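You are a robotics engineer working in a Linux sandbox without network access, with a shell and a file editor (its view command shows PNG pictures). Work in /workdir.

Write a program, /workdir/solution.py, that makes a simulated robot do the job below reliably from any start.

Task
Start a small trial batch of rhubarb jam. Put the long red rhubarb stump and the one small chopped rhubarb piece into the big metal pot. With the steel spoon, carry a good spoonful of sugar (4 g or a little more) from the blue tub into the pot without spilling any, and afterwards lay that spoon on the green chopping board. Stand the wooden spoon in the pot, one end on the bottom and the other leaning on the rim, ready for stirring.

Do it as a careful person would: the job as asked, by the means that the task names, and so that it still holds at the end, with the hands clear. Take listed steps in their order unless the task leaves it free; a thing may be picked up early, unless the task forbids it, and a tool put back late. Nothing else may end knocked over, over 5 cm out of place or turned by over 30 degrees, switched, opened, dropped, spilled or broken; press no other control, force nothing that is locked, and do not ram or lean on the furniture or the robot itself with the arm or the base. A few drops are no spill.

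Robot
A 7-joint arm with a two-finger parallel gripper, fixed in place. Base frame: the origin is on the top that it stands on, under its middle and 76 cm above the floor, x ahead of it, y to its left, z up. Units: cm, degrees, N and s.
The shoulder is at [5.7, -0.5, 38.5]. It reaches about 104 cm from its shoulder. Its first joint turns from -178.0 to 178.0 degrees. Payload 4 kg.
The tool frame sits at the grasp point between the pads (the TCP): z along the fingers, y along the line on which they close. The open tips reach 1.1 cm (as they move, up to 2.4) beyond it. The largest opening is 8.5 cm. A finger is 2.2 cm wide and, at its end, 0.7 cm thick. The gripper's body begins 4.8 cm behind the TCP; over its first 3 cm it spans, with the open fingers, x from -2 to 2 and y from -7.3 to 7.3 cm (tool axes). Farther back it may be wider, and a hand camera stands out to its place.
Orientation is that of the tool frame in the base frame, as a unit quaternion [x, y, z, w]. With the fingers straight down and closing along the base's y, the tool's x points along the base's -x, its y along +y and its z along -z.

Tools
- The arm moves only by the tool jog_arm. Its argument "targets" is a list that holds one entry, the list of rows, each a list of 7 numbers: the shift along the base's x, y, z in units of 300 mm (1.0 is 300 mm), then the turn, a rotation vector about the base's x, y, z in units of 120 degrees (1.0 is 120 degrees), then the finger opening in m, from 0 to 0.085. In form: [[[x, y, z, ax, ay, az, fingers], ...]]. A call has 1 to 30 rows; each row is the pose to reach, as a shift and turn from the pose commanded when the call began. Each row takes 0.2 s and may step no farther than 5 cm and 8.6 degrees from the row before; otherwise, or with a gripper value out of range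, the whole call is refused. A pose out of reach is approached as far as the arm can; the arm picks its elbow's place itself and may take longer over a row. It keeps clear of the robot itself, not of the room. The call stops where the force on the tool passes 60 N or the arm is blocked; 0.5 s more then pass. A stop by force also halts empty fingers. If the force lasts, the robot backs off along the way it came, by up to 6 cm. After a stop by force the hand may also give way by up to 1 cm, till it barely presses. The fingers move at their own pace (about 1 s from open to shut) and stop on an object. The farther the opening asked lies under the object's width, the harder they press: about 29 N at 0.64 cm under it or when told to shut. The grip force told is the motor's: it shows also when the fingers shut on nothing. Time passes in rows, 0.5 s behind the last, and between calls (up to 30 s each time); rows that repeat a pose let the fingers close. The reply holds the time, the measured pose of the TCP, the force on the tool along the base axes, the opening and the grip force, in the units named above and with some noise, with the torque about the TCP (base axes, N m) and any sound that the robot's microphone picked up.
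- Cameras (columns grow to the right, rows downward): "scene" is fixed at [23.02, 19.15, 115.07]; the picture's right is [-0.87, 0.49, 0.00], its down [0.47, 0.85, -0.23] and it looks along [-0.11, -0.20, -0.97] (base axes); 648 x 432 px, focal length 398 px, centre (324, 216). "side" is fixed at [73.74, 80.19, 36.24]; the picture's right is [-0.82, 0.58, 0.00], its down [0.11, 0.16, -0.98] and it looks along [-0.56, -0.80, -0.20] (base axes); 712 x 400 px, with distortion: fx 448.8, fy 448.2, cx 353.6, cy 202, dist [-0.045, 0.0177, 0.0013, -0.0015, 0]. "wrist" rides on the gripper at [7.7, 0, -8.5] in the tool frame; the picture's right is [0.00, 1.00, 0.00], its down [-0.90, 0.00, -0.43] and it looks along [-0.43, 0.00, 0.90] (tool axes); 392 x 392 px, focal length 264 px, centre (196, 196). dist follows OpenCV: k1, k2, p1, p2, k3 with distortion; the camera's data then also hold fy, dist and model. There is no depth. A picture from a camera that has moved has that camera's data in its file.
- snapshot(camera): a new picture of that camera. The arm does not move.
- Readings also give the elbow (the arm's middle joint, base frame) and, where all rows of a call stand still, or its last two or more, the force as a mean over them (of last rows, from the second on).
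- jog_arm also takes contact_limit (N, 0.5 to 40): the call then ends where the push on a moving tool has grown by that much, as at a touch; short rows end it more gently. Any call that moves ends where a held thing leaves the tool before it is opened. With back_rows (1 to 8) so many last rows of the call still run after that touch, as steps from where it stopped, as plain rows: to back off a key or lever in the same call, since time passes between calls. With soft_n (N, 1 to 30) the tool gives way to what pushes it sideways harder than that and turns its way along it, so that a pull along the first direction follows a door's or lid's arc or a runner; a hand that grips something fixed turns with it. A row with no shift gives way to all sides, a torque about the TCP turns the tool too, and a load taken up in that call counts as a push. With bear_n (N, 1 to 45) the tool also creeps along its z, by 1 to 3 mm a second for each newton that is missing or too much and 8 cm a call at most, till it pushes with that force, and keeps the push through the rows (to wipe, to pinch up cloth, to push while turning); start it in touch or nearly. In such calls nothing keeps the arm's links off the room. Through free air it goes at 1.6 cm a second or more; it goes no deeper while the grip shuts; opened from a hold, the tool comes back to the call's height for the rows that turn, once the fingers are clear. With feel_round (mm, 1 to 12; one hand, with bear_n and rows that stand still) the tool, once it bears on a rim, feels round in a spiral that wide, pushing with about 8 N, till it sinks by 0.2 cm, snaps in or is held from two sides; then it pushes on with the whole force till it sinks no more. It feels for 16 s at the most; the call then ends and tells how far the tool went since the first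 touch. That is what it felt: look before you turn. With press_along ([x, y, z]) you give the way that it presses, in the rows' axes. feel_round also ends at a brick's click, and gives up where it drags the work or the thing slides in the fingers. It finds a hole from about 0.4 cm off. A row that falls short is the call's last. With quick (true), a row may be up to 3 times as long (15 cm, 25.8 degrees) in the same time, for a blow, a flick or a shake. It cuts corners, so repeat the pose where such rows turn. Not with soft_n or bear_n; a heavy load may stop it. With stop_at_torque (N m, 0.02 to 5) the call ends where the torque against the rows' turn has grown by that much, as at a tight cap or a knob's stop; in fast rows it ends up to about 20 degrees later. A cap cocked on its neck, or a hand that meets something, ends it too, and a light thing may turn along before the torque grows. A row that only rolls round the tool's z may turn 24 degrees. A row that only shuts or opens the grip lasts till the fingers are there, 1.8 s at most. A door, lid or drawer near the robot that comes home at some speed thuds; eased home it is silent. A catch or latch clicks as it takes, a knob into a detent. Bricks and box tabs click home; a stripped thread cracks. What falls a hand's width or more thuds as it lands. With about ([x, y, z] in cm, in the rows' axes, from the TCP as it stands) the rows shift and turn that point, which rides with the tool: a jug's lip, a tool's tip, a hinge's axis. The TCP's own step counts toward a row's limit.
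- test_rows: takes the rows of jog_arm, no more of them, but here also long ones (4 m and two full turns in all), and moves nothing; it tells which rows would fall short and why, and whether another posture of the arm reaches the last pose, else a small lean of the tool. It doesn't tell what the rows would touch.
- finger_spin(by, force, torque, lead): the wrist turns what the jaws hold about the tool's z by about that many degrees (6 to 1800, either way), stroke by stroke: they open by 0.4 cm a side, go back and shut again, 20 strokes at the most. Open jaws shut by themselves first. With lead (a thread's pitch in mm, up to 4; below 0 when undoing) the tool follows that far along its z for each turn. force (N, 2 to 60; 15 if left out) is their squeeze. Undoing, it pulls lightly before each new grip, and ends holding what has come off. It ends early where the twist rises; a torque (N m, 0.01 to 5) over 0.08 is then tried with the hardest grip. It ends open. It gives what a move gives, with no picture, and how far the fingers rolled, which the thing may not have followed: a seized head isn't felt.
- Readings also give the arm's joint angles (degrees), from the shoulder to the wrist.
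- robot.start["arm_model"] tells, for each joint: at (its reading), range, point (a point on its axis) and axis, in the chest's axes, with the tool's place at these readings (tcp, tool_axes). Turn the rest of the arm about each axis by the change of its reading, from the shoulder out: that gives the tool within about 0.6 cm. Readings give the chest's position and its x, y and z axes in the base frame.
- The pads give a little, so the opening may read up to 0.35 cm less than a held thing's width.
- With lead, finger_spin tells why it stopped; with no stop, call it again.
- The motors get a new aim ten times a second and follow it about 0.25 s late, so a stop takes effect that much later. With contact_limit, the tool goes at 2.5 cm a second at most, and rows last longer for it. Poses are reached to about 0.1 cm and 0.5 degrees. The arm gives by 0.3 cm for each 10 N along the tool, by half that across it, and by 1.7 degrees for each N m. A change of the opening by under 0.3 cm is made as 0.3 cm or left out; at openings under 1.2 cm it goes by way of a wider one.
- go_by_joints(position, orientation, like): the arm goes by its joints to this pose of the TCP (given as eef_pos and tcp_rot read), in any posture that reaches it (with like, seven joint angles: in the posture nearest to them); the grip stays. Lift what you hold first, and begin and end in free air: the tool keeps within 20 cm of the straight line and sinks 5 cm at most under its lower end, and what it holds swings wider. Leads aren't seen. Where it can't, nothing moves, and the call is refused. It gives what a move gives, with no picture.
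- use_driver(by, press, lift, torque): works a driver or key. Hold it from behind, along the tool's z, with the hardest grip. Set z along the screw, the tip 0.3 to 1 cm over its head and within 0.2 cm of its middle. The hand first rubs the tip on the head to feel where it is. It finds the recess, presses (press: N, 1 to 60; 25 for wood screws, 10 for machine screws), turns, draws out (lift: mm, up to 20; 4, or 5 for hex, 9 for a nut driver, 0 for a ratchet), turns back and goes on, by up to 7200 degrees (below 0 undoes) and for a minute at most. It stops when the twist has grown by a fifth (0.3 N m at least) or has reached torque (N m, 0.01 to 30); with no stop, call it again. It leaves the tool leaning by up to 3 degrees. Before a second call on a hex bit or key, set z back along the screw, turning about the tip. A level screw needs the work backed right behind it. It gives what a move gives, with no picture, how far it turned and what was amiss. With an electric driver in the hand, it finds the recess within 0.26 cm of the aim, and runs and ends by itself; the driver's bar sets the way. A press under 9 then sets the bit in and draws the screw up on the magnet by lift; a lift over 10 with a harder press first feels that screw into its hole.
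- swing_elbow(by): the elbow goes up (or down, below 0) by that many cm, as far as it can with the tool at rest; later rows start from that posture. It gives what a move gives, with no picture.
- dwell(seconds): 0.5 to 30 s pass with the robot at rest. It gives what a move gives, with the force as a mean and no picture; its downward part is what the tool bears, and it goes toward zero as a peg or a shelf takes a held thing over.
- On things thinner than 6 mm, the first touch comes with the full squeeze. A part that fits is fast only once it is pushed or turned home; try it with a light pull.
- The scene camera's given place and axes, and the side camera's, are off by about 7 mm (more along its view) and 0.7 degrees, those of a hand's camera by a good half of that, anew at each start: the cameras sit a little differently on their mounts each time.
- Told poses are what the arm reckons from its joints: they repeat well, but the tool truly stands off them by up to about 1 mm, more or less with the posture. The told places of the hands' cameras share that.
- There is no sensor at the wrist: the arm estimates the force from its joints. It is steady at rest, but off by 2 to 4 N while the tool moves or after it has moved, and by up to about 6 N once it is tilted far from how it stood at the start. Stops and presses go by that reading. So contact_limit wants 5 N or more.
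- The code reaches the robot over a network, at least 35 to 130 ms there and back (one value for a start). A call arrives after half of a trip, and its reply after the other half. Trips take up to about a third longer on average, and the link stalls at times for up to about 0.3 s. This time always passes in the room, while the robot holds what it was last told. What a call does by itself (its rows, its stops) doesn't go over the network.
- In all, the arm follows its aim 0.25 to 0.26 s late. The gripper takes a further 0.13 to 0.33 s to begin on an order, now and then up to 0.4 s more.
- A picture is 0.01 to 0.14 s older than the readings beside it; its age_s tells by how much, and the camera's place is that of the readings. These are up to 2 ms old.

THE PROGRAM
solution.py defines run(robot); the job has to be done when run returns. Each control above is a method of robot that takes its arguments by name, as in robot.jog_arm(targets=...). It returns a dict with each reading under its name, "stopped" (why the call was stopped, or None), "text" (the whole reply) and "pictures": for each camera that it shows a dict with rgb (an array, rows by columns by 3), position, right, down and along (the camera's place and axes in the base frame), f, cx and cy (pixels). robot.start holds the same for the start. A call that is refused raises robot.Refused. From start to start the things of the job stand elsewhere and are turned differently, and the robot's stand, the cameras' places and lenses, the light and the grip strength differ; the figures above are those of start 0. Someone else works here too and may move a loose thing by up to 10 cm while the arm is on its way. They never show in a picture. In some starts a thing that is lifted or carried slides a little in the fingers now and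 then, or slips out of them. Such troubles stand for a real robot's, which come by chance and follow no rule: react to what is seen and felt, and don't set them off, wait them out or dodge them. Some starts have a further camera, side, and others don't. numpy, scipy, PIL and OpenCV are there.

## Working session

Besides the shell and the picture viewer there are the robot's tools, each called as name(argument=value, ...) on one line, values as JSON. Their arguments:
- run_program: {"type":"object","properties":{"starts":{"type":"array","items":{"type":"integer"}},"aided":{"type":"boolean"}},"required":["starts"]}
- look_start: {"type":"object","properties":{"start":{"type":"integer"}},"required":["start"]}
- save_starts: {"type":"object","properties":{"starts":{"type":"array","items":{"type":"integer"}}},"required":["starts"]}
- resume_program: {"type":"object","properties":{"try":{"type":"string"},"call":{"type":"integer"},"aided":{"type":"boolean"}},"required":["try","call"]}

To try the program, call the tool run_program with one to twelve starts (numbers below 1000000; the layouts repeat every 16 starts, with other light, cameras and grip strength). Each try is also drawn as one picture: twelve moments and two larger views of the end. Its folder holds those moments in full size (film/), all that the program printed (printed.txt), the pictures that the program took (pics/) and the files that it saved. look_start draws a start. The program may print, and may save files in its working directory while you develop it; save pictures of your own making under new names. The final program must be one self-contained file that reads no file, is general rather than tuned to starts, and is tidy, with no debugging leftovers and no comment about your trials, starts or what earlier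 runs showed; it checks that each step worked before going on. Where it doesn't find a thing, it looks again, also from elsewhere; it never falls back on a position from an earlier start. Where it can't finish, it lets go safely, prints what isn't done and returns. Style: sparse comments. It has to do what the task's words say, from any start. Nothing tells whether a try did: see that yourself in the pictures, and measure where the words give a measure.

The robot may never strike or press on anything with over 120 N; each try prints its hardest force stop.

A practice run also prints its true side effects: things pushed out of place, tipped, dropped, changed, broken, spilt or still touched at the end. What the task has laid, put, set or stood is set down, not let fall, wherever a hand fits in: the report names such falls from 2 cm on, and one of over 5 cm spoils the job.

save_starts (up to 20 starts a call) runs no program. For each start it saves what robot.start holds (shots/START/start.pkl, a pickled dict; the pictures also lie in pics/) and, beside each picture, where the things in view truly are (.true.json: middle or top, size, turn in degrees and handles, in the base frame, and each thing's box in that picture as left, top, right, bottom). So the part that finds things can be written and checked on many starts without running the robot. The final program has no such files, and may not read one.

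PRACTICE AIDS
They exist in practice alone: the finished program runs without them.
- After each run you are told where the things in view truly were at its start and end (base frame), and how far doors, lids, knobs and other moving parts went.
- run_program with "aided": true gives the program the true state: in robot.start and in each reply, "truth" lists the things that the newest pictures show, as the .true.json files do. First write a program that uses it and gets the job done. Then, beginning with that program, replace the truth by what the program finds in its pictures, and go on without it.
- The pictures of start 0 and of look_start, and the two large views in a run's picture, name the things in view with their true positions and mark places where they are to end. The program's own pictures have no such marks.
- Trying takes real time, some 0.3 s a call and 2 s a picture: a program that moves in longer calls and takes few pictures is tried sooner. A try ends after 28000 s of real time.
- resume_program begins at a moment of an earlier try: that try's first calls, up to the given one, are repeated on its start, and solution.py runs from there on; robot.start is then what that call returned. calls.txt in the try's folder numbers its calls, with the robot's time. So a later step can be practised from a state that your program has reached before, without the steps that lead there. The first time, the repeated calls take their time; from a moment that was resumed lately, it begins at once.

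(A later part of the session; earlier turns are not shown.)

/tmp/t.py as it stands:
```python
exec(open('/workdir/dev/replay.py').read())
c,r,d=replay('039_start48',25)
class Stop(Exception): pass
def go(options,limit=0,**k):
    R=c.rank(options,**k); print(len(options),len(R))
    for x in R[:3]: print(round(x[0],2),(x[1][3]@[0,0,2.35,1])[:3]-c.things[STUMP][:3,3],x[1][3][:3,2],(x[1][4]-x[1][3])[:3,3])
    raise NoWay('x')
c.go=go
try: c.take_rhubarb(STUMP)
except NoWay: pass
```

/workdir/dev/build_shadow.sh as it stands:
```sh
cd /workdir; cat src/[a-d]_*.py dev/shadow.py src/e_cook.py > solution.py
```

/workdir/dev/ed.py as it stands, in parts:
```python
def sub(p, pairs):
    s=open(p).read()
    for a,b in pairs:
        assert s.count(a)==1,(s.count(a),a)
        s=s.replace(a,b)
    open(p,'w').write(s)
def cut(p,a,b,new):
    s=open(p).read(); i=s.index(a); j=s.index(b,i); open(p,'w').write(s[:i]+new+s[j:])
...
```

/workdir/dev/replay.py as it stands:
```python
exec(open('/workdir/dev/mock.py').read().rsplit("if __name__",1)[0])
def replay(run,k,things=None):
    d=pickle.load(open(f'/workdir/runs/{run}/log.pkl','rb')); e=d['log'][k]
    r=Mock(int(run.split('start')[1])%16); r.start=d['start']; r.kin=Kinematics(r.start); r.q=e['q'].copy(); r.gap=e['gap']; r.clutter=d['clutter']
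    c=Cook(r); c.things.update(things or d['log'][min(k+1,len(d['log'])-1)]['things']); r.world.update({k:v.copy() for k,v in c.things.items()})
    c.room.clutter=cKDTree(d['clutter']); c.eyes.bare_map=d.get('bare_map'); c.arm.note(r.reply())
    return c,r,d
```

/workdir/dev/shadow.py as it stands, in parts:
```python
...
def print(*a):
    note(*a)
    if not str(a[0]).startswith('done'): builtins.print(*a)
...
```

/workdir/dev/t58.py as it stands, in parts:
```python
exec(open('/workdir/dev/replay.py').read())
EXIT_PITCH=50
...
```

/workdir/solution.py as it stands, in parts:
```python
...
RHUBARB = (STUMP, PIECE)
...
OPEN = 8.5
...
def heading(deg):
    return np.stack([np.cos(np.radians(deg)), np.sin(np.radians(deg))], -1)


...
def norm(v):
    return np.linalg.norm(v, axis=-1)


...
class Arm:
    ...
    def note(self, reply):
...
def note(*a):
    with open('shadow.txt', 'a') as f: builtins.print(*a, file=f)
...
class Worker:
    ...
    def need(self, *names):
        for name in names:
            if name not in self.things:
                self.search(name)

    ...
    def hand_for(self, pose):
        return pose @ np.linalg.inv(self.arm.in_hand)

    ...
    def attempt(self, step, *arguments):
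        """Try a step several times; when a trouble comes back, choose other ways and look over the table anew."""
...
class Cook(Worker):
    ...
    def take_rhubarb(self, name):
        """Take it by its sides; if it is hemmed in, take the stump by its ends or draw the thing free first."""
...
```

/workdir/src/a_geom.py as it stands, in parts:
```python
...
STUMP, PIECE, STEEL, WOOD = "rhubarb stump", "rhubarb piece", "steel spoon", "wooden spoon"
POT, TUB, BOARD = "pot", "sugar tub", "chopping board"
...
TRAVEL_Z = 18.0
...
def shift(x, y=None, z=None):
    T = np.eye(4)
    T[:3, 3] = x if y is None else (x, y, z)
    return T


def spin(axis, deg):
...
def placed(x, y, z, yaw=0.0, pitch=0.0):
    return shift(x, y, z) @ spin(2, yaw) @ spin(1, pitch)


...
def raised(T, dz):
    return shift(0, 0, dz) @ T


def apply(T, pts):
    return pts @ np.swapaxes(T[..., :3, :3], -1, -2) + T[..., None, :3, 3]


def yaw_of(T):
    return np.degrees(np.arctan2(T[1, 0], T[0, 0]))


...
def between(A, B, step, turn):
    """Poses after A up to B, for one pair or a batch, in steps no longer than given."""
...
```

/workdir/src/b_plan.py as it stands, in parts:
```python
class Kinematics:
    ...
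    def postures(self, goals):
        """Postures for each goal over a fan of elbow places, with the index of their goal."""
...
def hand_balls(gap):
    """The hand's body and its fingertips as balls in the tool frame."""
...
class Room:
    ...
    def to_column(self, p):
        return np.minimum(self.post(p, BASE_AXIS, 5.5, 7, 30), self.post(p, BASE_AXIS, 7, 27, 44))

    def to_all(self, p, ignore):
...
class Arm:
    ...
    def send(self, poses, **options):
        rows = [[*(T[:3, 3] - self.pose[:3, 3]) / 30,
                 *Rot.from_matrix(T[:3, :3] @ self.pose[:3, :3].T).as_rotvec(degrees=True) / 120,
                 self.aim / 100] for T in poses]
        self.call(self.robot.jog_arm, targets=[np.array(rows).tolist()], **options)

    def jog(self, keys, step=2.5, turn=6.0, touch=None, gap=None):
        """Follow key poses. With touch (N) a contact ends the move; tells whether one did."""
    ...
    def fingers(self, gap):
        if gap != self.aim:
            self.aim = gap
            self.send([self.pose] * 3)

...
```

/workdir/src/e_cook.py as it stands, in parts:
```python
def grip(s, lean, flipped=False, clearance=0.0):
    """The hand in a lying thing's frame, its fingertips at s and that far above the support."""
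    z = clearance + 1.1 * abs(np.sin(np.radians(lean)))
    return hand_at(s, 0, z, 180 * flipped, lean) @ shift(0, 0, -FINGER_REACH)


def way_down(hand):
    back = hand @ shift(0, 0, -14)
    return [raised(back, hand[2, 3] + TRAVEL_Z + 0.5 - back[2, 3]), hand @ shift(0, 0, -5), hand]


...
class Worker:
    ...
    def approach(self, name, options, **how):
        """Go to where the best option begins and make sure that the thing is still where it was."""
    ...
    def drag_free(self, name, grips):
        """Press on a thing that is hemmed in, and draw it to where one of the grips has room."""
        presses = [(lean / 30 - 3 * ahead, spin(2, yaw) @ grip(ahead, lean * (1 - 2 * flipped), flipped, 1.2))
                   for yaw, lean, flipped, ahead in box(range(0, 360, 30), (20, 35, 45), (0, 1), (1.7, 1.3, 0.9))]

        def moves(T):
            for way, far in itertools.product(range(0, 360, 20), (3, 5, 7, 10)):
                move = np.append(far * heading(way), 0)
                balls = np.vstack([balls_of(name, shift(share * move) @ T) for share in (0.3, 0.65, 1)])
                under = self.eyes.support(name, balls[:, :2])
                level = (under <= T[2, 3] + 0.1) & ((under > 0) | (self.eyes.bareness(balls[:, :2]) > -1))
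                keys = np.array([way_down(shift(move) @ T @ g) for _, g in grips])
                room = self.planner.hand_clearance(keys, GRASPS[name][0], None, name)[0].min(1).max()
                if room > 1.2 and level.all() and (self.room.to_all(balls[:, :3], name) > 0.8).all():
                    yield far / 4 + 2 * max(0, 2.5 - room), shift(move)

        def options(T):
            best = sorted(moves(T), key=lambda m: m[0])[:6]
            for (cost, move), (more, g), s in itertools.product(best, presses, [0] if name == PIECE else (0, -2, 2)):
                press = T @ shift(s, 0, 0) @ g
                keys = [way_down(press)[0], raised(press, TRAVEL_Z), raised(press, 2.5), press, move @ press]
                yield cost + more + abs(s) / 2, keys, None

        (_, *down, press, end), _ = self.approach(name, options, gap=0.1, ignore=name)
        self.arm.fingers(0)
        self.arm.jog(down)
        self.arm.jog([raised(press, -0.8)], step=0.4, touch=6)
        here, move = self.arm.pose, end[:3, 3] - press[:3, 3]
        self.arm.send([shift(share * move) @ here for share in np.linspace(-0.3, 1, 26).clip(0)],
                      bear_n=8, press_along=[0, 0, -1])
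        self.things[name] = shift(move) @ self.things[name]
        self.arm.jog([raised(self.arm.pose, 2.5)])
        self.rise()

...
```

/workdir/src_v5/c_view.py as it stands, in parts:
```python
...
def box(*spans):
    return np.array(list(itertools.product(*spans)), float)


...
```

```bash
cd /workdir && cat > /tmp/t2.py <<'EOF'
exec(open('/workdir/dev/replay.py').read())
c,r,d=replay('039_start48',25)
T=c.things[STUMP]; print(T[:3,3]-c.things[POT][:3,3],yaw_of(T))
body,tips=hand_balls(.1); balls=np.vstack([body,tips])
for lean,flipped in itertools.product((20,28,35,45),(0,1)):
  for yaw in (-90,-60):
    for ahead in (.9,1.7):
        g=T@spin(2,yaw)@grip(ahead, lean * (1 - 2 * flipped), flipped, 1.2)
        p=apply(g,balls[:,:3]); dd=np.minimum(c.room.to_all(p,STUMP),c.room.to_column(p))-balls[:,3]; dd[len(body):]+=.7
        k=dd.argmin(); print(lean,flipped,yaw,ahead,g[:3,2],round(dd[k],2),balls[k],p[k]-c.things[POT][:3,3],len(c.arm.kin.postures(g[None])[0]))
EOF
python3 /tmp/t2.py
```

```text
[-3.24  7.63  0.5 ] 179.93866751495798
20 0 -90 0.9 [ 0.    0.34 -0.94] -1.18 [ 8.1  0.  -9.7  2. ] [-3.23 12.02 16.17] 13
20 0 -90 1.7 [ 0.    0.34 -0.94] -0.5 [ 0.   -4.11 -6.7   2.2 ] [-7.35  6.24 10.58] 13
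20 0 -60 0.9 [-0.17  0.3  -0.94] -1.43 [ 8.1  0.  -9.7  2. ] [-5.43 11.44 16.17] 9
20 0 -60 1.7 [-0.17  0.3  -0.94] -1.43 [ 8.1  0.  -9.7  2. ] [-5.83 12.13 16.17] 9
20 1 -90 0.9 [ 0.    0.34 -0.94] 0.0 [ 0.    4.11 -6.7   2.2 ] [-7.36  5.44 10.58] 13
20 1 -90 1.7 [ 0.    0.34 -0.94] -0.51 [ -4.1   0.  -10.2   2.4] [-3.24  8.89 15.27] 13
20 1 -60 0.9 [-0.17  0.3  -0.94] 0.2 [ -4.1   0.  -10.2   2.4] [-3.47  8.03 15.27] 10
20 1 -60 1.7 [-0.17  0.3  -0.94] -0.59 [ -4.1   0.  -10.2   2.4] [-3.87  8.73 15.27] 10
28 0 -90 0.9 [ 0.    0.47 -0.88] -0.98 [ 8.1  0.  -9.7  2. ] [-3.24 10.03 16.66] 11
28 0 -90 1.7 [ 0.    0.47 -0.88] -1.46 [ 8.1  0.  -9.7  2. ] [-3.23 10.83 16.66] 11
28 0 -60 0.9 [-0.23  0.41 -0.88] -1.09 [ 8.1  0.  -9.7  2. ] [-4.43  9.71 16.66] 7
28 0 -60 1.7 [-0.23  0.41 -0.88] -1.49 [ 8.1  0.  -9.7  2. ] [-4.83 10.4  16.66] 7
28 1 -90 0.9 [ 0.    0.47 -0.88] 0.63 [ 0.    4.11 -6.7   2.2 ] [-7.36  4.29 10.21] 11
28 1 -90 1.7 [ 0.    0.47 -0.88] 0.21 [ 0.    4.11 -6.7   2.2 ] [-7.36  5.09 10.21] 11
28 1 -60 0.9 [-0.23  0.41 -0.88] 1.9 [-0.5  -0.55  1.6   0.8 ] [-3.25  8.77  3.11] 8
28 1 -60 1.7 [-0.23  0.41 -0.88] 1.11 [-0.5  -0.55  1.6   0.8 ] [-3.65  9.46  3.11] 8
35 0 -90 0.9 [ 0.    0.57 -0.82] 0.61 [ 8.1  0.  -9.7  2. ] [-3.24  8.26 16.85] 8
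35 0 -90 1.7 [ 0.    0.57 -0.82] -0.09 [ 8.1  0.  -9.7  2. ] [-3.24  9.06 16.85] 8
35 0 -60 0.9 [-0.29  0.5  -0.82] 0.57 [ 8.1  0.  -9.7  2. ] [-3.55  8.17 16.85] 7
35 0 -60 1.7 [-0.29  0.5  -0.82] -0.17 [ 8.1  0.  -9.7  2. ] [-3.95  8.87 16.85] 6
35 1 -90 0.9 [ 0.    0.57 -0.82] 0.18 [  5.6   3.  -15.5   2.3] [-6.25 -6.29 13.74] 9
35 1 -90 1.7 [ 0.    0.57 -0.82] 0.71 [ 0.    4.11 -6.7   2.2 ] [-7.36  4.15  9.74] 9
35 1 -60 0.9 [-0.29  0.5  -0.82] 2.01 [-0.5  -0.55  1.6   0.8 ] [-3.2   8.67  3.23] 7
35 1 -60 1.7 [-0.29  0.5  -0.82] 1.22 [-0.5  -0.55  1.6   0.8 ] [-3.6   9.36  3.23] 7
45 0 -90 0.9 [ 0.    0.71 -0.71] -0.4 [  0.    0.  -21.    4.4] [-3.25 -7.98 18.99] 7
45 0 -90 1.7 [ 0.    0.71 -0.71] 0.14 [  0.    0.  -21.    4.4] [-3.25 -7.18 18.99] 7
45 0 -60 0.9 [-0.35  0.61 -0.71] 0.48 [  0.    0.  -21.    4.4] [ 4.55 -5.89 18.99] 7
45 0 -60 1.7 [-0.35  0.61 -0.71] 1.14 [  0.    0.  -21.    4.4] [ 4.15 -5.2  18.99] 6
45 1 -90 0.9 [ 0.    0.71 -0.71] -1.14 [  5.6   3.  -15.5   2.3] [-6.25 -8.05 11.14] 8
45 1 -90 1.7 [ 0.    0.71 -0.71] -0.52 [  5.6   3.  -15.5   2.3] [-6.25 -7.25 11.14] 8
45 1 -60 0.9 [-0.35  0.61 -0.71] 0.48 [  0.    0.  -21.    4.4] [ 4.55 -5.89 18.99] 7
45 1 -60 1.7 [-0.35  0.61 -0.71] 1.14 [  0.    0.  -21.    4.4] [ 4.15 -5.2  18.99] 7
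```

```bash
cd /workdir && cat > /tmp/e.py <<'EOF'
exec(open('/workdir/dev/ed.py').read())
cut(E,'        presses = [(lean / 30','        def moves(T):','''        def finger(yaw, lean, flipped, ahead):
            return spin(2, yaw) @ grip(ahead, lean * (1 - 2 * flipped), flipped, 1.2)

        presses = [(lean / 30 - 3 * ahead, finger(yaw, lean, flipped, ahead), finger(yaw, lean / 2, flipped, ahead))
                   for yaw, lean, flipped, ahead in box(range(0, 360, 30), (20, 30, 42), (0, 1), (1.7, 1.3, 0.9))]

''')
cut(E,'            for (cost, move), (more, g), s in','        self.arm.jog([raised(self.arm.pose, 2.5)])','''            spots = [0] if name == PIECE else (0, -2, 2)
            for (cost, move), (more, first, last), s in itertools.product(best, presses, spots):
                press, end = T @ shift(s, 0, 0) @ first, move @ T @ shift(s, 0, 0) @ last
                keys = [way_down(press)[0], raised(press, TRAVEL_Z), raised(press, 2.5), press, end]
                yield cost + more + abs(s) / 2, keys, move

        (_, *down, press, end), move = self.approach(name, options, gap=0.1, ignore=name)
        self.arm.fingers(0)
        self.arm.jog(down)
        self.arm.jog([raised(press, -0.8)], step=0.4, touch=6)
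        here = self.arm.pose
        stroke = between(here, raised(end, here[2, 3] - press[2, 3]), 0.5, 1.2)[0]
        self.arm.send([*[here] * 6, *stroke], bear_n=8, press_along=[0, 0, -1])
        self.things[name] = move @ self.things[name]
''')
EOF
cat dev/ed.py; python3 /tmp/e.py; sed -n '/def drag_free/,/def hand_for/p' src/e_cook.py;  time python3 /tmp/t.py; (python3 dev/reach.py s > /tmp/r1.txt &  python3 dev/reach.py p > /tmp/r2.txt; wait; cat /tmp/r1.txt /tmp/r2.txt)
```

```text
def sub(p, pairs):
    s=open(p).read()
    for a,b in pairs:
        assert s.count(a)==1,(s.count(a),a)
        s=s.replace(a,b)
    open(p,'w').write(s)
def cut(p,a,b,new):
    s=open(p).read(); i=s.index(a); j=s.index(b,i); open(p,'w').write(s[:i]+new+s[j:])
A,B,C,D,E=('/workdir/src/'+n for n in ('a_geom.py','b_plan.py','c_view.py','d_eyes.py','e_cook.py'))
    def drag_free(self, name, grips):
        """Press on a thing that is hemmed in, and draw it to where one of the grips has room."""
        def finger(yaw, lean, flipped, ahead):
            return spin(2, yaw) @ grip(ahead, lean * (1 - 2 * flipped), flipped, 1.2)

        presses = [(lean / 30 - 3 * ahead, finger(yaw, lean, flipped, ahead), finger(yaw, lean / 2, flipped, ahead))
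                   for yaw, lean, flipped, ahead in box(range(0, 360, 30), (20, 30, 42), (0, 1), (1.7, 1.3, 0.9))]

        def moves(T):
            for way, far in itertools.product(range(0, 360, 20), (3, 5, 7, 10)):
                move = np.append(far * heading(way), 0)
                balls = np.vstack([balls_of(name, shift(share * move) @ T) for share in (0.3, 0.65, 1)])
                under = self.eyes.support(name, balls[:, :2])
                level = (under <= T[2, 3] + 0.1) & ((under > 0) | (self.eyes.bareness(balls[:, :2]) > -1))
                keys = np.array([way_down(shift(move) @ T @ g) for _, g in grips])
                room = self.planner.hand_clearance(keys, GRASPS[name][0], None, name)[0].min(1).max()
                if room > 1.2 and level.all() and (self.room.to_all(balls[:, :3], name) > 0.8).all():
                    yield far / 4 + 2 * max(0, 2.5 - room), shift(move)

        def options(T):
            best = sorted(moves(T), key=lambda m: m[0])[:6]
            spots = [0] if name == PIECE else (0, -2, 2)
            for (cost, move), (more, first, last), s in itertools.product(best, presses, spots):
                press, end = T @ shift(s, 0, 0) @ first, move @ T @ shift(s, 0, 0) @ last
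                keys = [way_down(press)[0], raised(press, TRAVEL_Z), raised(press, 2.5), press, end]
                yield cost + more + abs(s) / 2, keys, move

        (_, *down, press, end), move = self.approach(name, options, gap=0.1, ignore=name)
        self.arm.fingers(0)
        self.arm.jog(down)
        self.arm.jog([raised(press, -0.8)], step=0.4, touch=6)
        here = self.arm.pose
        stroke = between(here, raised(end, here[2, 3] - press[2, 3]), 0.5, 1.2)[0]
        self.arm.send([*[here] * 6, *stroke], bear_n=8, press_along=[0, 0, -1])
        self.things[name] = move @ self.things[name]
        self.arm.jog([raised(self.arm.pose, 2.5)])
        self.rise()

    def hand_for(self, pose):
180 0
36 0
3888 385
1.94 [-0.85  1.47  1.75] [-0.25  0.43 -0.87] [ 0.59 -4.43 -0.03]
2.15 [-0.85  1.47  1.75] [-0.25  0.43 -0.87] [ 0.59 -4.43 -0.03]
2.21 [-0.85  1.47  1.94] [-0.33  0.58 -0.74] [ 3.14 -5.43  0.11]
rhubarb stump in Counter({'take0': 24, 'drag0': 16, 'ends0': 7, 'fail': 1}) [(5.5, 45, -71, 10), (6.0, 55, -55, 10), (6.3, 258, 62, 0), (6.6, 247, 64, 0), (7.4, 5, -55, 10), (7.5, 195, 66, 10), (7.6, 63, -75, 10), (7.7, 58, -44, 10), (7.7, 60, 81, 4), (7.9, 71, 87, 4), (8.1, 173, 83, 0), (8.2, 252, -72, 0), (8.5, 228, -72, 0), (8.5, 322, 69, 4), (8.8, 68, 88, 0), (8.9, 1, 86, 10), (8.9, 3, 74, 4)] 0.8 s
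rhubarb stump out Counter({'take0': 30, 'ends0': 9, 'drag0': 6, 'drag2': 3}) [] 0.6 s
rhubarb piece in Counter({'take0': 24, 'drag0': 13, 'drag2': 6, 'fail': 4, 'take2': 1}) [(8.1, 131, 47, 10), (8.5, 99, 4, 10), (8.5, 228, -72, 0), (8.5, 350, -70, 4), (8.7, 30, -37, 4), (8.8, 68, 88, 10), (8.9, 91, -4, 4), (9.0, 16, 46, 10), (9.0, 68, -59, 4), (9.1, 30, -69, 0), (9.1, 171, 25, 0), (9.1, 304, -71, 4), (9.2, 46, -47, 0), (9.3, 5, 9, 0), (9.4, 97, -24, 4), (9.5, 48, 0, 0), (9.5, 255, -15, 4), (9.7, 97, 14, 0), (9.9, 93, 62, 10), (10.1, 200, 84, 4), (10.1, 241, 35, 10), (10.1, 351, 28, 0), (10.4, 261, 83, 10)] 0.8 s
rhubarb piece out Counter({'take0': 35, 'drag2': 7, 'drag0': 4, 'fail': 2}) [] 0.6 s
real	0m2.333s
user	0m2.545s
sys	0m0.088s
```

```bash
cd /workdir && cat > /tmp/e.py <<'EOF'
exec(open('/workdir/dev/ed.py').read())
cut(E,'        """Press on a thing that is hemmed in','        def moves(T):','''        """Press on the far edge of a thing that is hemmed in, and draw it to where one of the grips has room."""
        presses = box([0] if name == PIECE else (0, -2, 2), (0, 20, -20, 40, -40), (20, 30, 42), (0, 1), (1.7, 1.3, 1))

''')
cut(E,'''            best = sorted(moves(T)''','        (_, *down','''            best = sorted(moves(T), key=lambda m: m[0])[:6]
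            for (cost, way, move), (s, askew, lean, flipped, ahead) in itertools.product(best, presses):
                spot = placed(*(T @ shift(s, 0, 0))[:3, 3], way + 180 + askew)
                press, end = (spot @ grip(ahead, k * lean * (1 - 2 * flipped), flipped, 1.2) for k in (1, 0.5))
                keys = [way_down(press)[0], raised(press, TRAVEL_Z), raised(press, 2.5), press, move @ end]
                yield cost + abs(s) / 2 + (abs(askew) + lean) / 30 - 3 * ahead, keys, move

''')
sub(E,[('yield far / 4 + 2 * max(0, 2.5 - room), shift(move)','yield far / 4 + 2 * max(0, 2.5 - room), way, shift(move)')])
EOF
python3 /tmp/e.py;  time python3 /tmp/t.py; (python3 dev/reach.py s > /tmp/r1.txt &  python3 dev/reach.py p > /tmp/r2.txt; wait; cat /tmp/r1.txt /tmp/r2.txt)
```

```text
180 0
36 0
1620 476
2.08 [-0.3   1.67  1.75] [-0.09  0.49 -0.87] [ 0.77 -4.37 -0.03]
2.14 [-0.3   1.67  1.94] [-0.12  0.66 -0.74] [ 1.09 -6.17  0.11]
2.16 [1.7  1.67 1.75] [-0.09  0.49 -0.87] [ 0.77 -4.37 -0.03]
rhubarb stump in Counter({'take0': 24, 'drag0': 16, 'ends0': 7, 'drag2': 1}) [(5.5, 45, -71, 10), (6.0, 55, -55, 10), (6.3, 258, 62, 0), (6.6, 247, 64, 0), (7.4, 5, -55, 10), (7.5, 195, 66, 10), (7.6, 63, -75, 10), (7.7, 58, -44, 10), (7.7, 60, 81, 4), (7.9, 71, 87, 4), (8.1, 173, 83, 0), (8.2, 252, -72, 0), (8.5, 228, -72, 0), (8.5, 322, 69, 4), (8.8, 68, 88, 0), (8.9, 1, 86, 10), (8.9, 3, 74, 4)] 0.8 s
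rhubarb stump out Counter({'take0': 30, 'ends0': 9, 'drag0': 6, 'drag2': 3}) [] 0.5 s
rhubarb piece in Counter({'take0': 24, 'drag0': 12, 'drag2': 8, 'fail': 3, 'take2': 1}) [(8.1, 131, 47, 10), (8.5, 99, 4, 10), (8.5, 228, -72, 0), (8.5, 350, -70, 4), (8.7, 30, -37, 4), (8.8, 68, 88, 10), (8.9, 91, -4, 4), (9.0, 16, 46, 10), (9.0, 68, -59, 4), (9.1, 30, -69, 0), (9.1, 171, 25, 0), (9.1, 304, -71, 4), (9.2, 46, -47, 0), (9.3, 5, 9, 0), (9.4, 97, -24, 4), (9.5, 48, 0, 0), (9.5, 255, -15, 4), (9.7, 97, 14, 0), (9.9, 93, 62, 10), (10.1, 200, 84, 4), (10.1, 241, 35, 10), (10.1, 351, 28, 0), (10.4, 261, 83, 10)] 0.7 s
rhubarb piece out Counter({'take0': 35, 'drag2': 7, 'drag0': 4, 'fail': 2}) [] 0.5 s
real	0m2.159s
user	0m2.395s
sys	0m0.063s
```

```bash
cd /workdir && cat > dev/walltest.py <<'EOF'


class Cook(Cook):
    def drag_free(self, name, grips):
        rel = lambda: (self.things[name] - self.things[POT])[:2, 3]
        note('DRAG', name, rel(), norm(rel()).round(1)); super().drag_free(name, grips); note('  meant to', rel(), norm(rel()).round(1))
def run(robot):
    rng = np.random.default_rng(int(abs(np.asarray(robot.start['pictures']['wrist']['rgb'], float).sum())) % 100000)
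    c = Cook(robot); c.attempt(c.survey)
    send = c.arm.send
    def loud(poses, **k):
        a = c.arm.pose; send(poses, **k)
        if k: note('   send', k, 'from', (a @ [0, 0, 2.35, 1])[:3], 'to', (c.arm.pose @ [0, 0, 2.35, 1])[:3], 'z axis', a[:3, 2], c.arm.robot.last['force'], c.arm.stopped)
    c.arm.send = loud
    def drop(name, r):
        c.need(POT, *(RHUBARB if name == STUMP else [name]))
        if c.arm.held != name: c.take_rhubarb(name)
        a = rng.uniform(0, 360); t = rng.uniform(-25, 25)
        keys, _ = c.approach(POT, lambda pot: [(0, [c.hand_for(placed(*(pot[:2, 3] + r * heading(a)), z, a + 90 + t + k)) for z in (28, 17)], None) for k in (0, 180)])
        c.arm.jog(keys); c.room.lost[name] = c.arm.pose @ c.arm.in_hand; c.room.left_spots[name].append(c.room.lost[name][:2, 3]); c.arm.held = None; c.arm.fingers(OPEN); note('DROPPED', name, round(a))
    for name, r in ((STUMP, 8.3), (PIECE, 9.3)):
        c.attempt(drop, name, r)
        if not c.attempt(c.add_rhubarb, name): print('FAILED', name); c.attempt(c.let_go)
EOF
sh dev/build_shadow.sh; cat dev/walltest.py >> solution.py; python3 -c "import solution"
```

```text
(no output)
```

run_program(starts=[48,50,52,55,57,58], aided=true)

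```text
start 48: the program ran to its end; ended at 416 s after 215 calls; force stops 0; side effects: stalk end was dropped, not set down; rhubarb stump was let fall 13 cm into its place; picture: runs/040_start48/film.png
truly, at the start (base frame, cm): rhubarb stump middle [40.0, 18.3, 1.7], turned -76.0 degrees; stock pot middle [33.0, -14.0, 8.0], turned -45.0 degrees; rhubarb piece middle [32.2, 24.3, 1.6], turned -55.0 degrees; spoon middle [-4.0, 26.6, 0.9], turned -90.0 degrees; sugar tub middle [18.0, -30.0, 7.3], turned -90.0 degrees; chopping board middle [32.6, 27.9, 0.4], turned -89.0 degrees; wooden spoon middle [32.0, 8.0, 0.8], turned 0.0 degrees; pot top [33.0, -14.0, 0.5], turned -45.0 degrees; rhubarb stalk middle [29.8, 53.7, 20.2], turned -89.0 degrees; rhubarb stalk middle [22.0, 57.8, 26.8], turned -81.0 degrees; rhubarb stalk middle [20.4, 55.2, 19.9], turned -140.0 degrees; rhubarb stalk middle [26.1, 62.6, 23.6], turned -17.0 degrees; rhubarb stalk middle [23.9, 53.9, 14.2], turned -85.0 degrees; rhubarb stalk middle [17.3, 59.8, 19.9], turned 171.0 degrees; rhubarb stalk middle [27.3, 58.6, 14.1], turned -122.0 degrees; rhubarb stalk middle [16.0, 62.0, 22.8], turned -92.0 degrees
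truly, at the end (base frame, cm): rhubarb stump middle [27.7, -7.0, 1.0], turned -139.0 degrees; stock pot middle [33.5, -14.2, 8.0], turned -46.0 degrees; rhubarb piece middle [30.7, -11.0, 1.3], turned 40.0 degrees; spoon middle [-4.0, 26.6, 0.9], turned -90.0 degrees; sugar tub middle [18.0, -30.0, 7.3], turned -90.0 degrees; chopping board middle [32.6, 27.9, 0.4], turned -89.0 degrees; wooden spoon middle [32.0, 8.0, 0.8], turned 0.0 degrees; pot top [33.5, -14.2, 0.5], turned -46.0 degrees
truly, parts that move: shutter button slides from 0 (shut) to 2 (open) mm: -0 at the start, -0 to -0 on the way, -0 at the end
setback: no clear way for the arm
setback: no clear way for the arm
setback: no clear way for the arm
the rhubarb stump fell into the pot and can't be reached to be set down properly
setback: no clear way for the arm

start 50: the program ran to its end; ended at 423 s after 207 calls; force stops 0; side effects: none; picture: runs/040_start50/film.png
truly, at the start (base frame, cm): rhubarb stump middle [40.0, 23.3, 1.7], turned -76.0 degrees; stock pot middle [33.0, -9.0, 8.0], turned -45.0 degrees; rhubarb piece middle [32.2, 29.3, 1.6], turned -55.0 degrees; spoon middle [5.0, 32.2, 0.9], turned -132.0 degrees; sugar tub middle [18.0, -25.0, 7.3], turned -90.0 degrees; chopping board middle [32.6, 32.9, 0.4], turned -89.0 degrees; wooden spoon middle [32.0, 13.0, 0.8], turned 0.0 degrees; pot top [33.0, -9.0, 0.5], turned -45.0 degrees
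truly, at the end (base frame, cm): rhubarb stump middle [30.4, -7.0, 1.4], turned 68.0 degrees; stock pot middle [33.2, -8.5, 8.0], turned -45.0 degrees; rhubarb piece middle [26.9, -11.7, 1.3], turned 120.0 degrees; spoon middle [5.0, 32.2, 0.9], turned -132.0 degrees; sugar tub middle [18.0, -25.0, 7.3], turned -90.0 degrees; chopping board middle [32.6, 32.8, 0.4], turned -89.0 degrees; wooden spoon middle [32.0, 13.0, 0.8], turned 0.0 degrees; pot top [33.2, -8.5, 0.5], turned -45.0 degrees
truly, parts that move: shutter button slides from 0 (shut) to 2 (open) mm: -0 at the start, -0 to -0 on the way, -0 at the end
setback: no clear way for the arm
setback: no clear way for the arm
setback: no clear way for the arm
setback: no clear way for the arm

start 52: the program ran to its end; ended at 264 s after 135 calls; force stops 0; side effects: none; picture: runs/040_start52/film.png
truly, at the start (base frame, cm): rhubarb stump middle [16.7, 40.0, 1.7], turned 14.0 degrees; stock pot middle [49.0, 33.0, 8.0], turned 45.0 degrees; rhubarb piece middle [10.7, 32.2, 1.6], turned 35.0 degrees; spoon middle [22.9, 1.4, 0.9], turned -175.0 degrees; sugar tub middle [65.0, 18.0, 7.3], turned 0.0 degrees; chopping board middle [7.1, 32.6, 0.4], turned 1.0 degrees; wooden spoon middle [27.0, 32.0, 0.8], turned 90.0 degrees; pot top [49.0, 33.0, 0.5], turned 45.0 degrees; rhubarb stalk middle [-18.7, 29.8, 20.2], turned 1.0 degrees
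truly, at the end (base frame, cm): rhubarb stump middle [48.5, 26.0, 1.0], turned -80.0 degrees; stock pot middle [49.0, 33.0, 8.0], turned 45.0 degrees; rhubarb piece middle [47.2, 38.1, 1.3], turned 20.0 degrees; spoon middle [22.9, 1.4, 0.9], turned -175.0 degrees; sugar tub middle [65.0, 18.0, 7.3], turned 0.0 degrees; chopping board middle [7.1, 32.6, 0.4], turned 1.0 degrees; wooden spoon middle [27.0, 32.0, 0.8], turned 90.0 degrees; pot top [49.0, 33.0, 0.5], turned 45.0 degrees
truly, parts that move: shutter button slides from 0 (shut) to 2 (open) mm: -0 at the start, -0 to -0 on the way, -0 at the end

start 55: the program ran to its end; ended at 1543 s after 887 calls; force stops 0; side effects: piece was dropped, not set down; rhubarb piece was let fall 17 cm into its place; picture: runs/040_start55/film.png
truly, at the start (base frame, cm): rhubarb stump middle [40.0, 23.3, 1.7], turned -76.0 degrees; stock pot middle [33.0, -9.0, 8.0], turned -45.0 degrees; rhubarb piece middle [32.2, 29.3, 1.6], turned -55.0 degrees; spoon middle [-4.9, 36.8, 0.9], turned -160.0 degrees; sugar tub middle [18.0, -25.0, 7.3], turned -90.0 degrees; chopping board middle [32.6, 32.9, 0.4], turned -89.0 degrees; wooden spoon middle [32.0, 13.0, 0.8], turned 0.0 degrees; pot top [33.0, -9.0, 0.5], turned -45.0 degrees; rhubarb stalk middle [29.8, 58.7, 20.2], turned -89.0 degrees; rhubarb stalk middle [22.1, 62.8, 26.8], turned -81.0 degrees; rhubarb stalk middle [20.4, 60.2, 19.9], turned -140.0 degrees; rhubarb stalk middle [23.9, 58.9, 14.2], turned -85.0 degrees; rhubarb stalk middle [16.0, 67.0, 22.8], turned -92.0 degrees
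truly, at the end (base frame, cm): rhubarb stump middle [29.9, -6.0, 1.4], turned 162.0 degrees; stock pot middle [33.0, -9.0, 8.0], turned -45.0 degrees; rhubarb piece middle [40.5, -14.8, 1.3], turned 59.0 degrees; spoon middle [-4.9, 36.8, 0.9], turned -160.0 degrees; sugar tub middle [18.0, -25.0, 7.3], turned -90.0 degrees; chopping board middle [32.6, 32.9, 0.4], turned -89.0 degrees; wooden spoon middle [32.0, 13.0, 0.8], turned 0.0 degrees; pot top [33.0, -9.0, 0.5], turned -45.0 degrees
truly, parts that move: shutter button slides from 0 (shut) to 2 (open) mm: -0 at the start, -0 to -0 on the way, -0 at the end; bucket handle turns from 0 (shut) to 251 (open) degrees: -0 at the start, -0 to -0 on the way, -0 at the end
setback: no clear way for the arm
setback: no clear way for the arm
setback: no clear way for the arm
setback: the rhubarb piece is nowhere to be seen
setback: the rhubarb piece is nowhere to be seen
setback: the rhubarb piece is nowhere to be seen
setback: the rhubarb piece is nowhere to be seen
setback: no clear way for the arm
setback: no clear way for the arm
setback: no clear way for the arm
the rhubarb piece fell into the pot and can't be reached to be set down properly

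start 57: the program ran to its end; ended at 339 s after 184 calls; force stops 0; side effects: piece was dropped, not set down; rhubarb piece was let fall 16 cm into its place; picture: runs/040_start57/film.png
truly, at the start (base frame, cm): rhubarb stump middle [40.0, 23.3, 1.7], turned -76.0 degrees; stock pot middle [33.0, -9.0, 8.0], turned -45.0 degrees; rhubarb piece middle [32.2, 29.3, 1.6], turned -55.0 degrees; spoon middle [1.9, 38.2, 0.9], turned -11.0 degrees; sugar tub middle [18.0, -25.0, 7.3], turned -90.0 degrees; chopping board middle [32.6, 32.9, 0.4], turned -89.0 degrees; wooden spoon middle [32.0, 13.0, 0.8], turned 0.0 degrees; pot top [33.0, -9.0, 0.5], turned -45.0 degrees
truly, at the end (base frame, cm): rhubarb stump middle [34.4, -12.1, 1.0], turned -105.0 degrees; stock pot middle [33.0, -9.0, 8.0], turned -45.0 degrees; rhubarb piece middle [38.1, -16.7, 1.3], turned -122.0 degrees; spoon middle [1.9, 38.2, 0.9], turned -11.0 degrees; sugar tub middle [18.0, -25.0, 7.3], turned -90.0 degrees; chopping board middle [32.7, 32.9, 0.4], turned -89.0 degrees; wooden spoon middle [32.0, 13.0, 0.8], turned 0.0 degrees; pot top [33.0, -9.0, 0.5], turned -45.0 degrees
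truly, parts that move: shutter button slides from 0 (shut) to 2 (open) mm: -0 at the start, -0 to -0 on the way, -0 at the end
setback: the arm was stopped: stopped in row 3: the held thing left the tool; the commanded pose is now the measured one
setback: the rhubarb stump slipped out of the fingers
setback: no clear way for the arm
setback: no clear way for the arm
setback: no clear way for the arm
the rhubarb piece fell into the pot and can't be reached to be set down properly

start 58: the program ran to its end; ended at 482 s after 282 calls; force stops 0; side effects: none; picture: runs/040_start58/film.png
truly, at the start (base frame, cm): rhubarb stump middle [40.0, 28.3, 1.7], turned -76.0 degrees; stock pot middle [33.0, -4.0, 8.0], turned -45.0 degrees; rhubarb piece middle [32.2, 34.3, 1.6], turned -55.0 degrees; spoon middle [6.2, 27.3, 0.9], turned 128.0 degrees; sugar tub middle [18.0, -20.0, 7.3], turned -90.0 degrees; chopping board middle [32.6, 37.9, 0.4], turned -89.0 degrees; wooden spoon middle [32.0, 18.0, 0.8], turned 0.0 degrees; pot top [33.0, -4.0, 0.5], turned -45.0 degrees
truly, at the end (base frame, cm): rhubarb stump middle [33.0, -0.9, 1.4], turned 115.0 degrees; stock pot middle [33.1, -4.2, 8.0], turned -45.0 degrees; rhubarb piece middle [28.6, -4.0, 1.3], turned 110.0 degrees; spoon middle [6.2, 27.3, 0.9], turned 128.0 degrees; sugar tub middle [18.0, -20.0, 7.3], turned -90.0 degrees; chopping board middle [32.6, 37.8, 0.4], turned -89.0 degrees; wooden spoon middle [32.0, 18.0, 0.8], turned 0.0 degrees; pot top [33.1, -4.2, 0.5], turned -45.0 degrees
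truly, parts that move: shutter button slides from 0 (shut) to 2 (open) mm: -0 at the start, -0 to -0 on the way, -0 at the end
setback: no clear way for the arm
setback: no clear way for the arm
```

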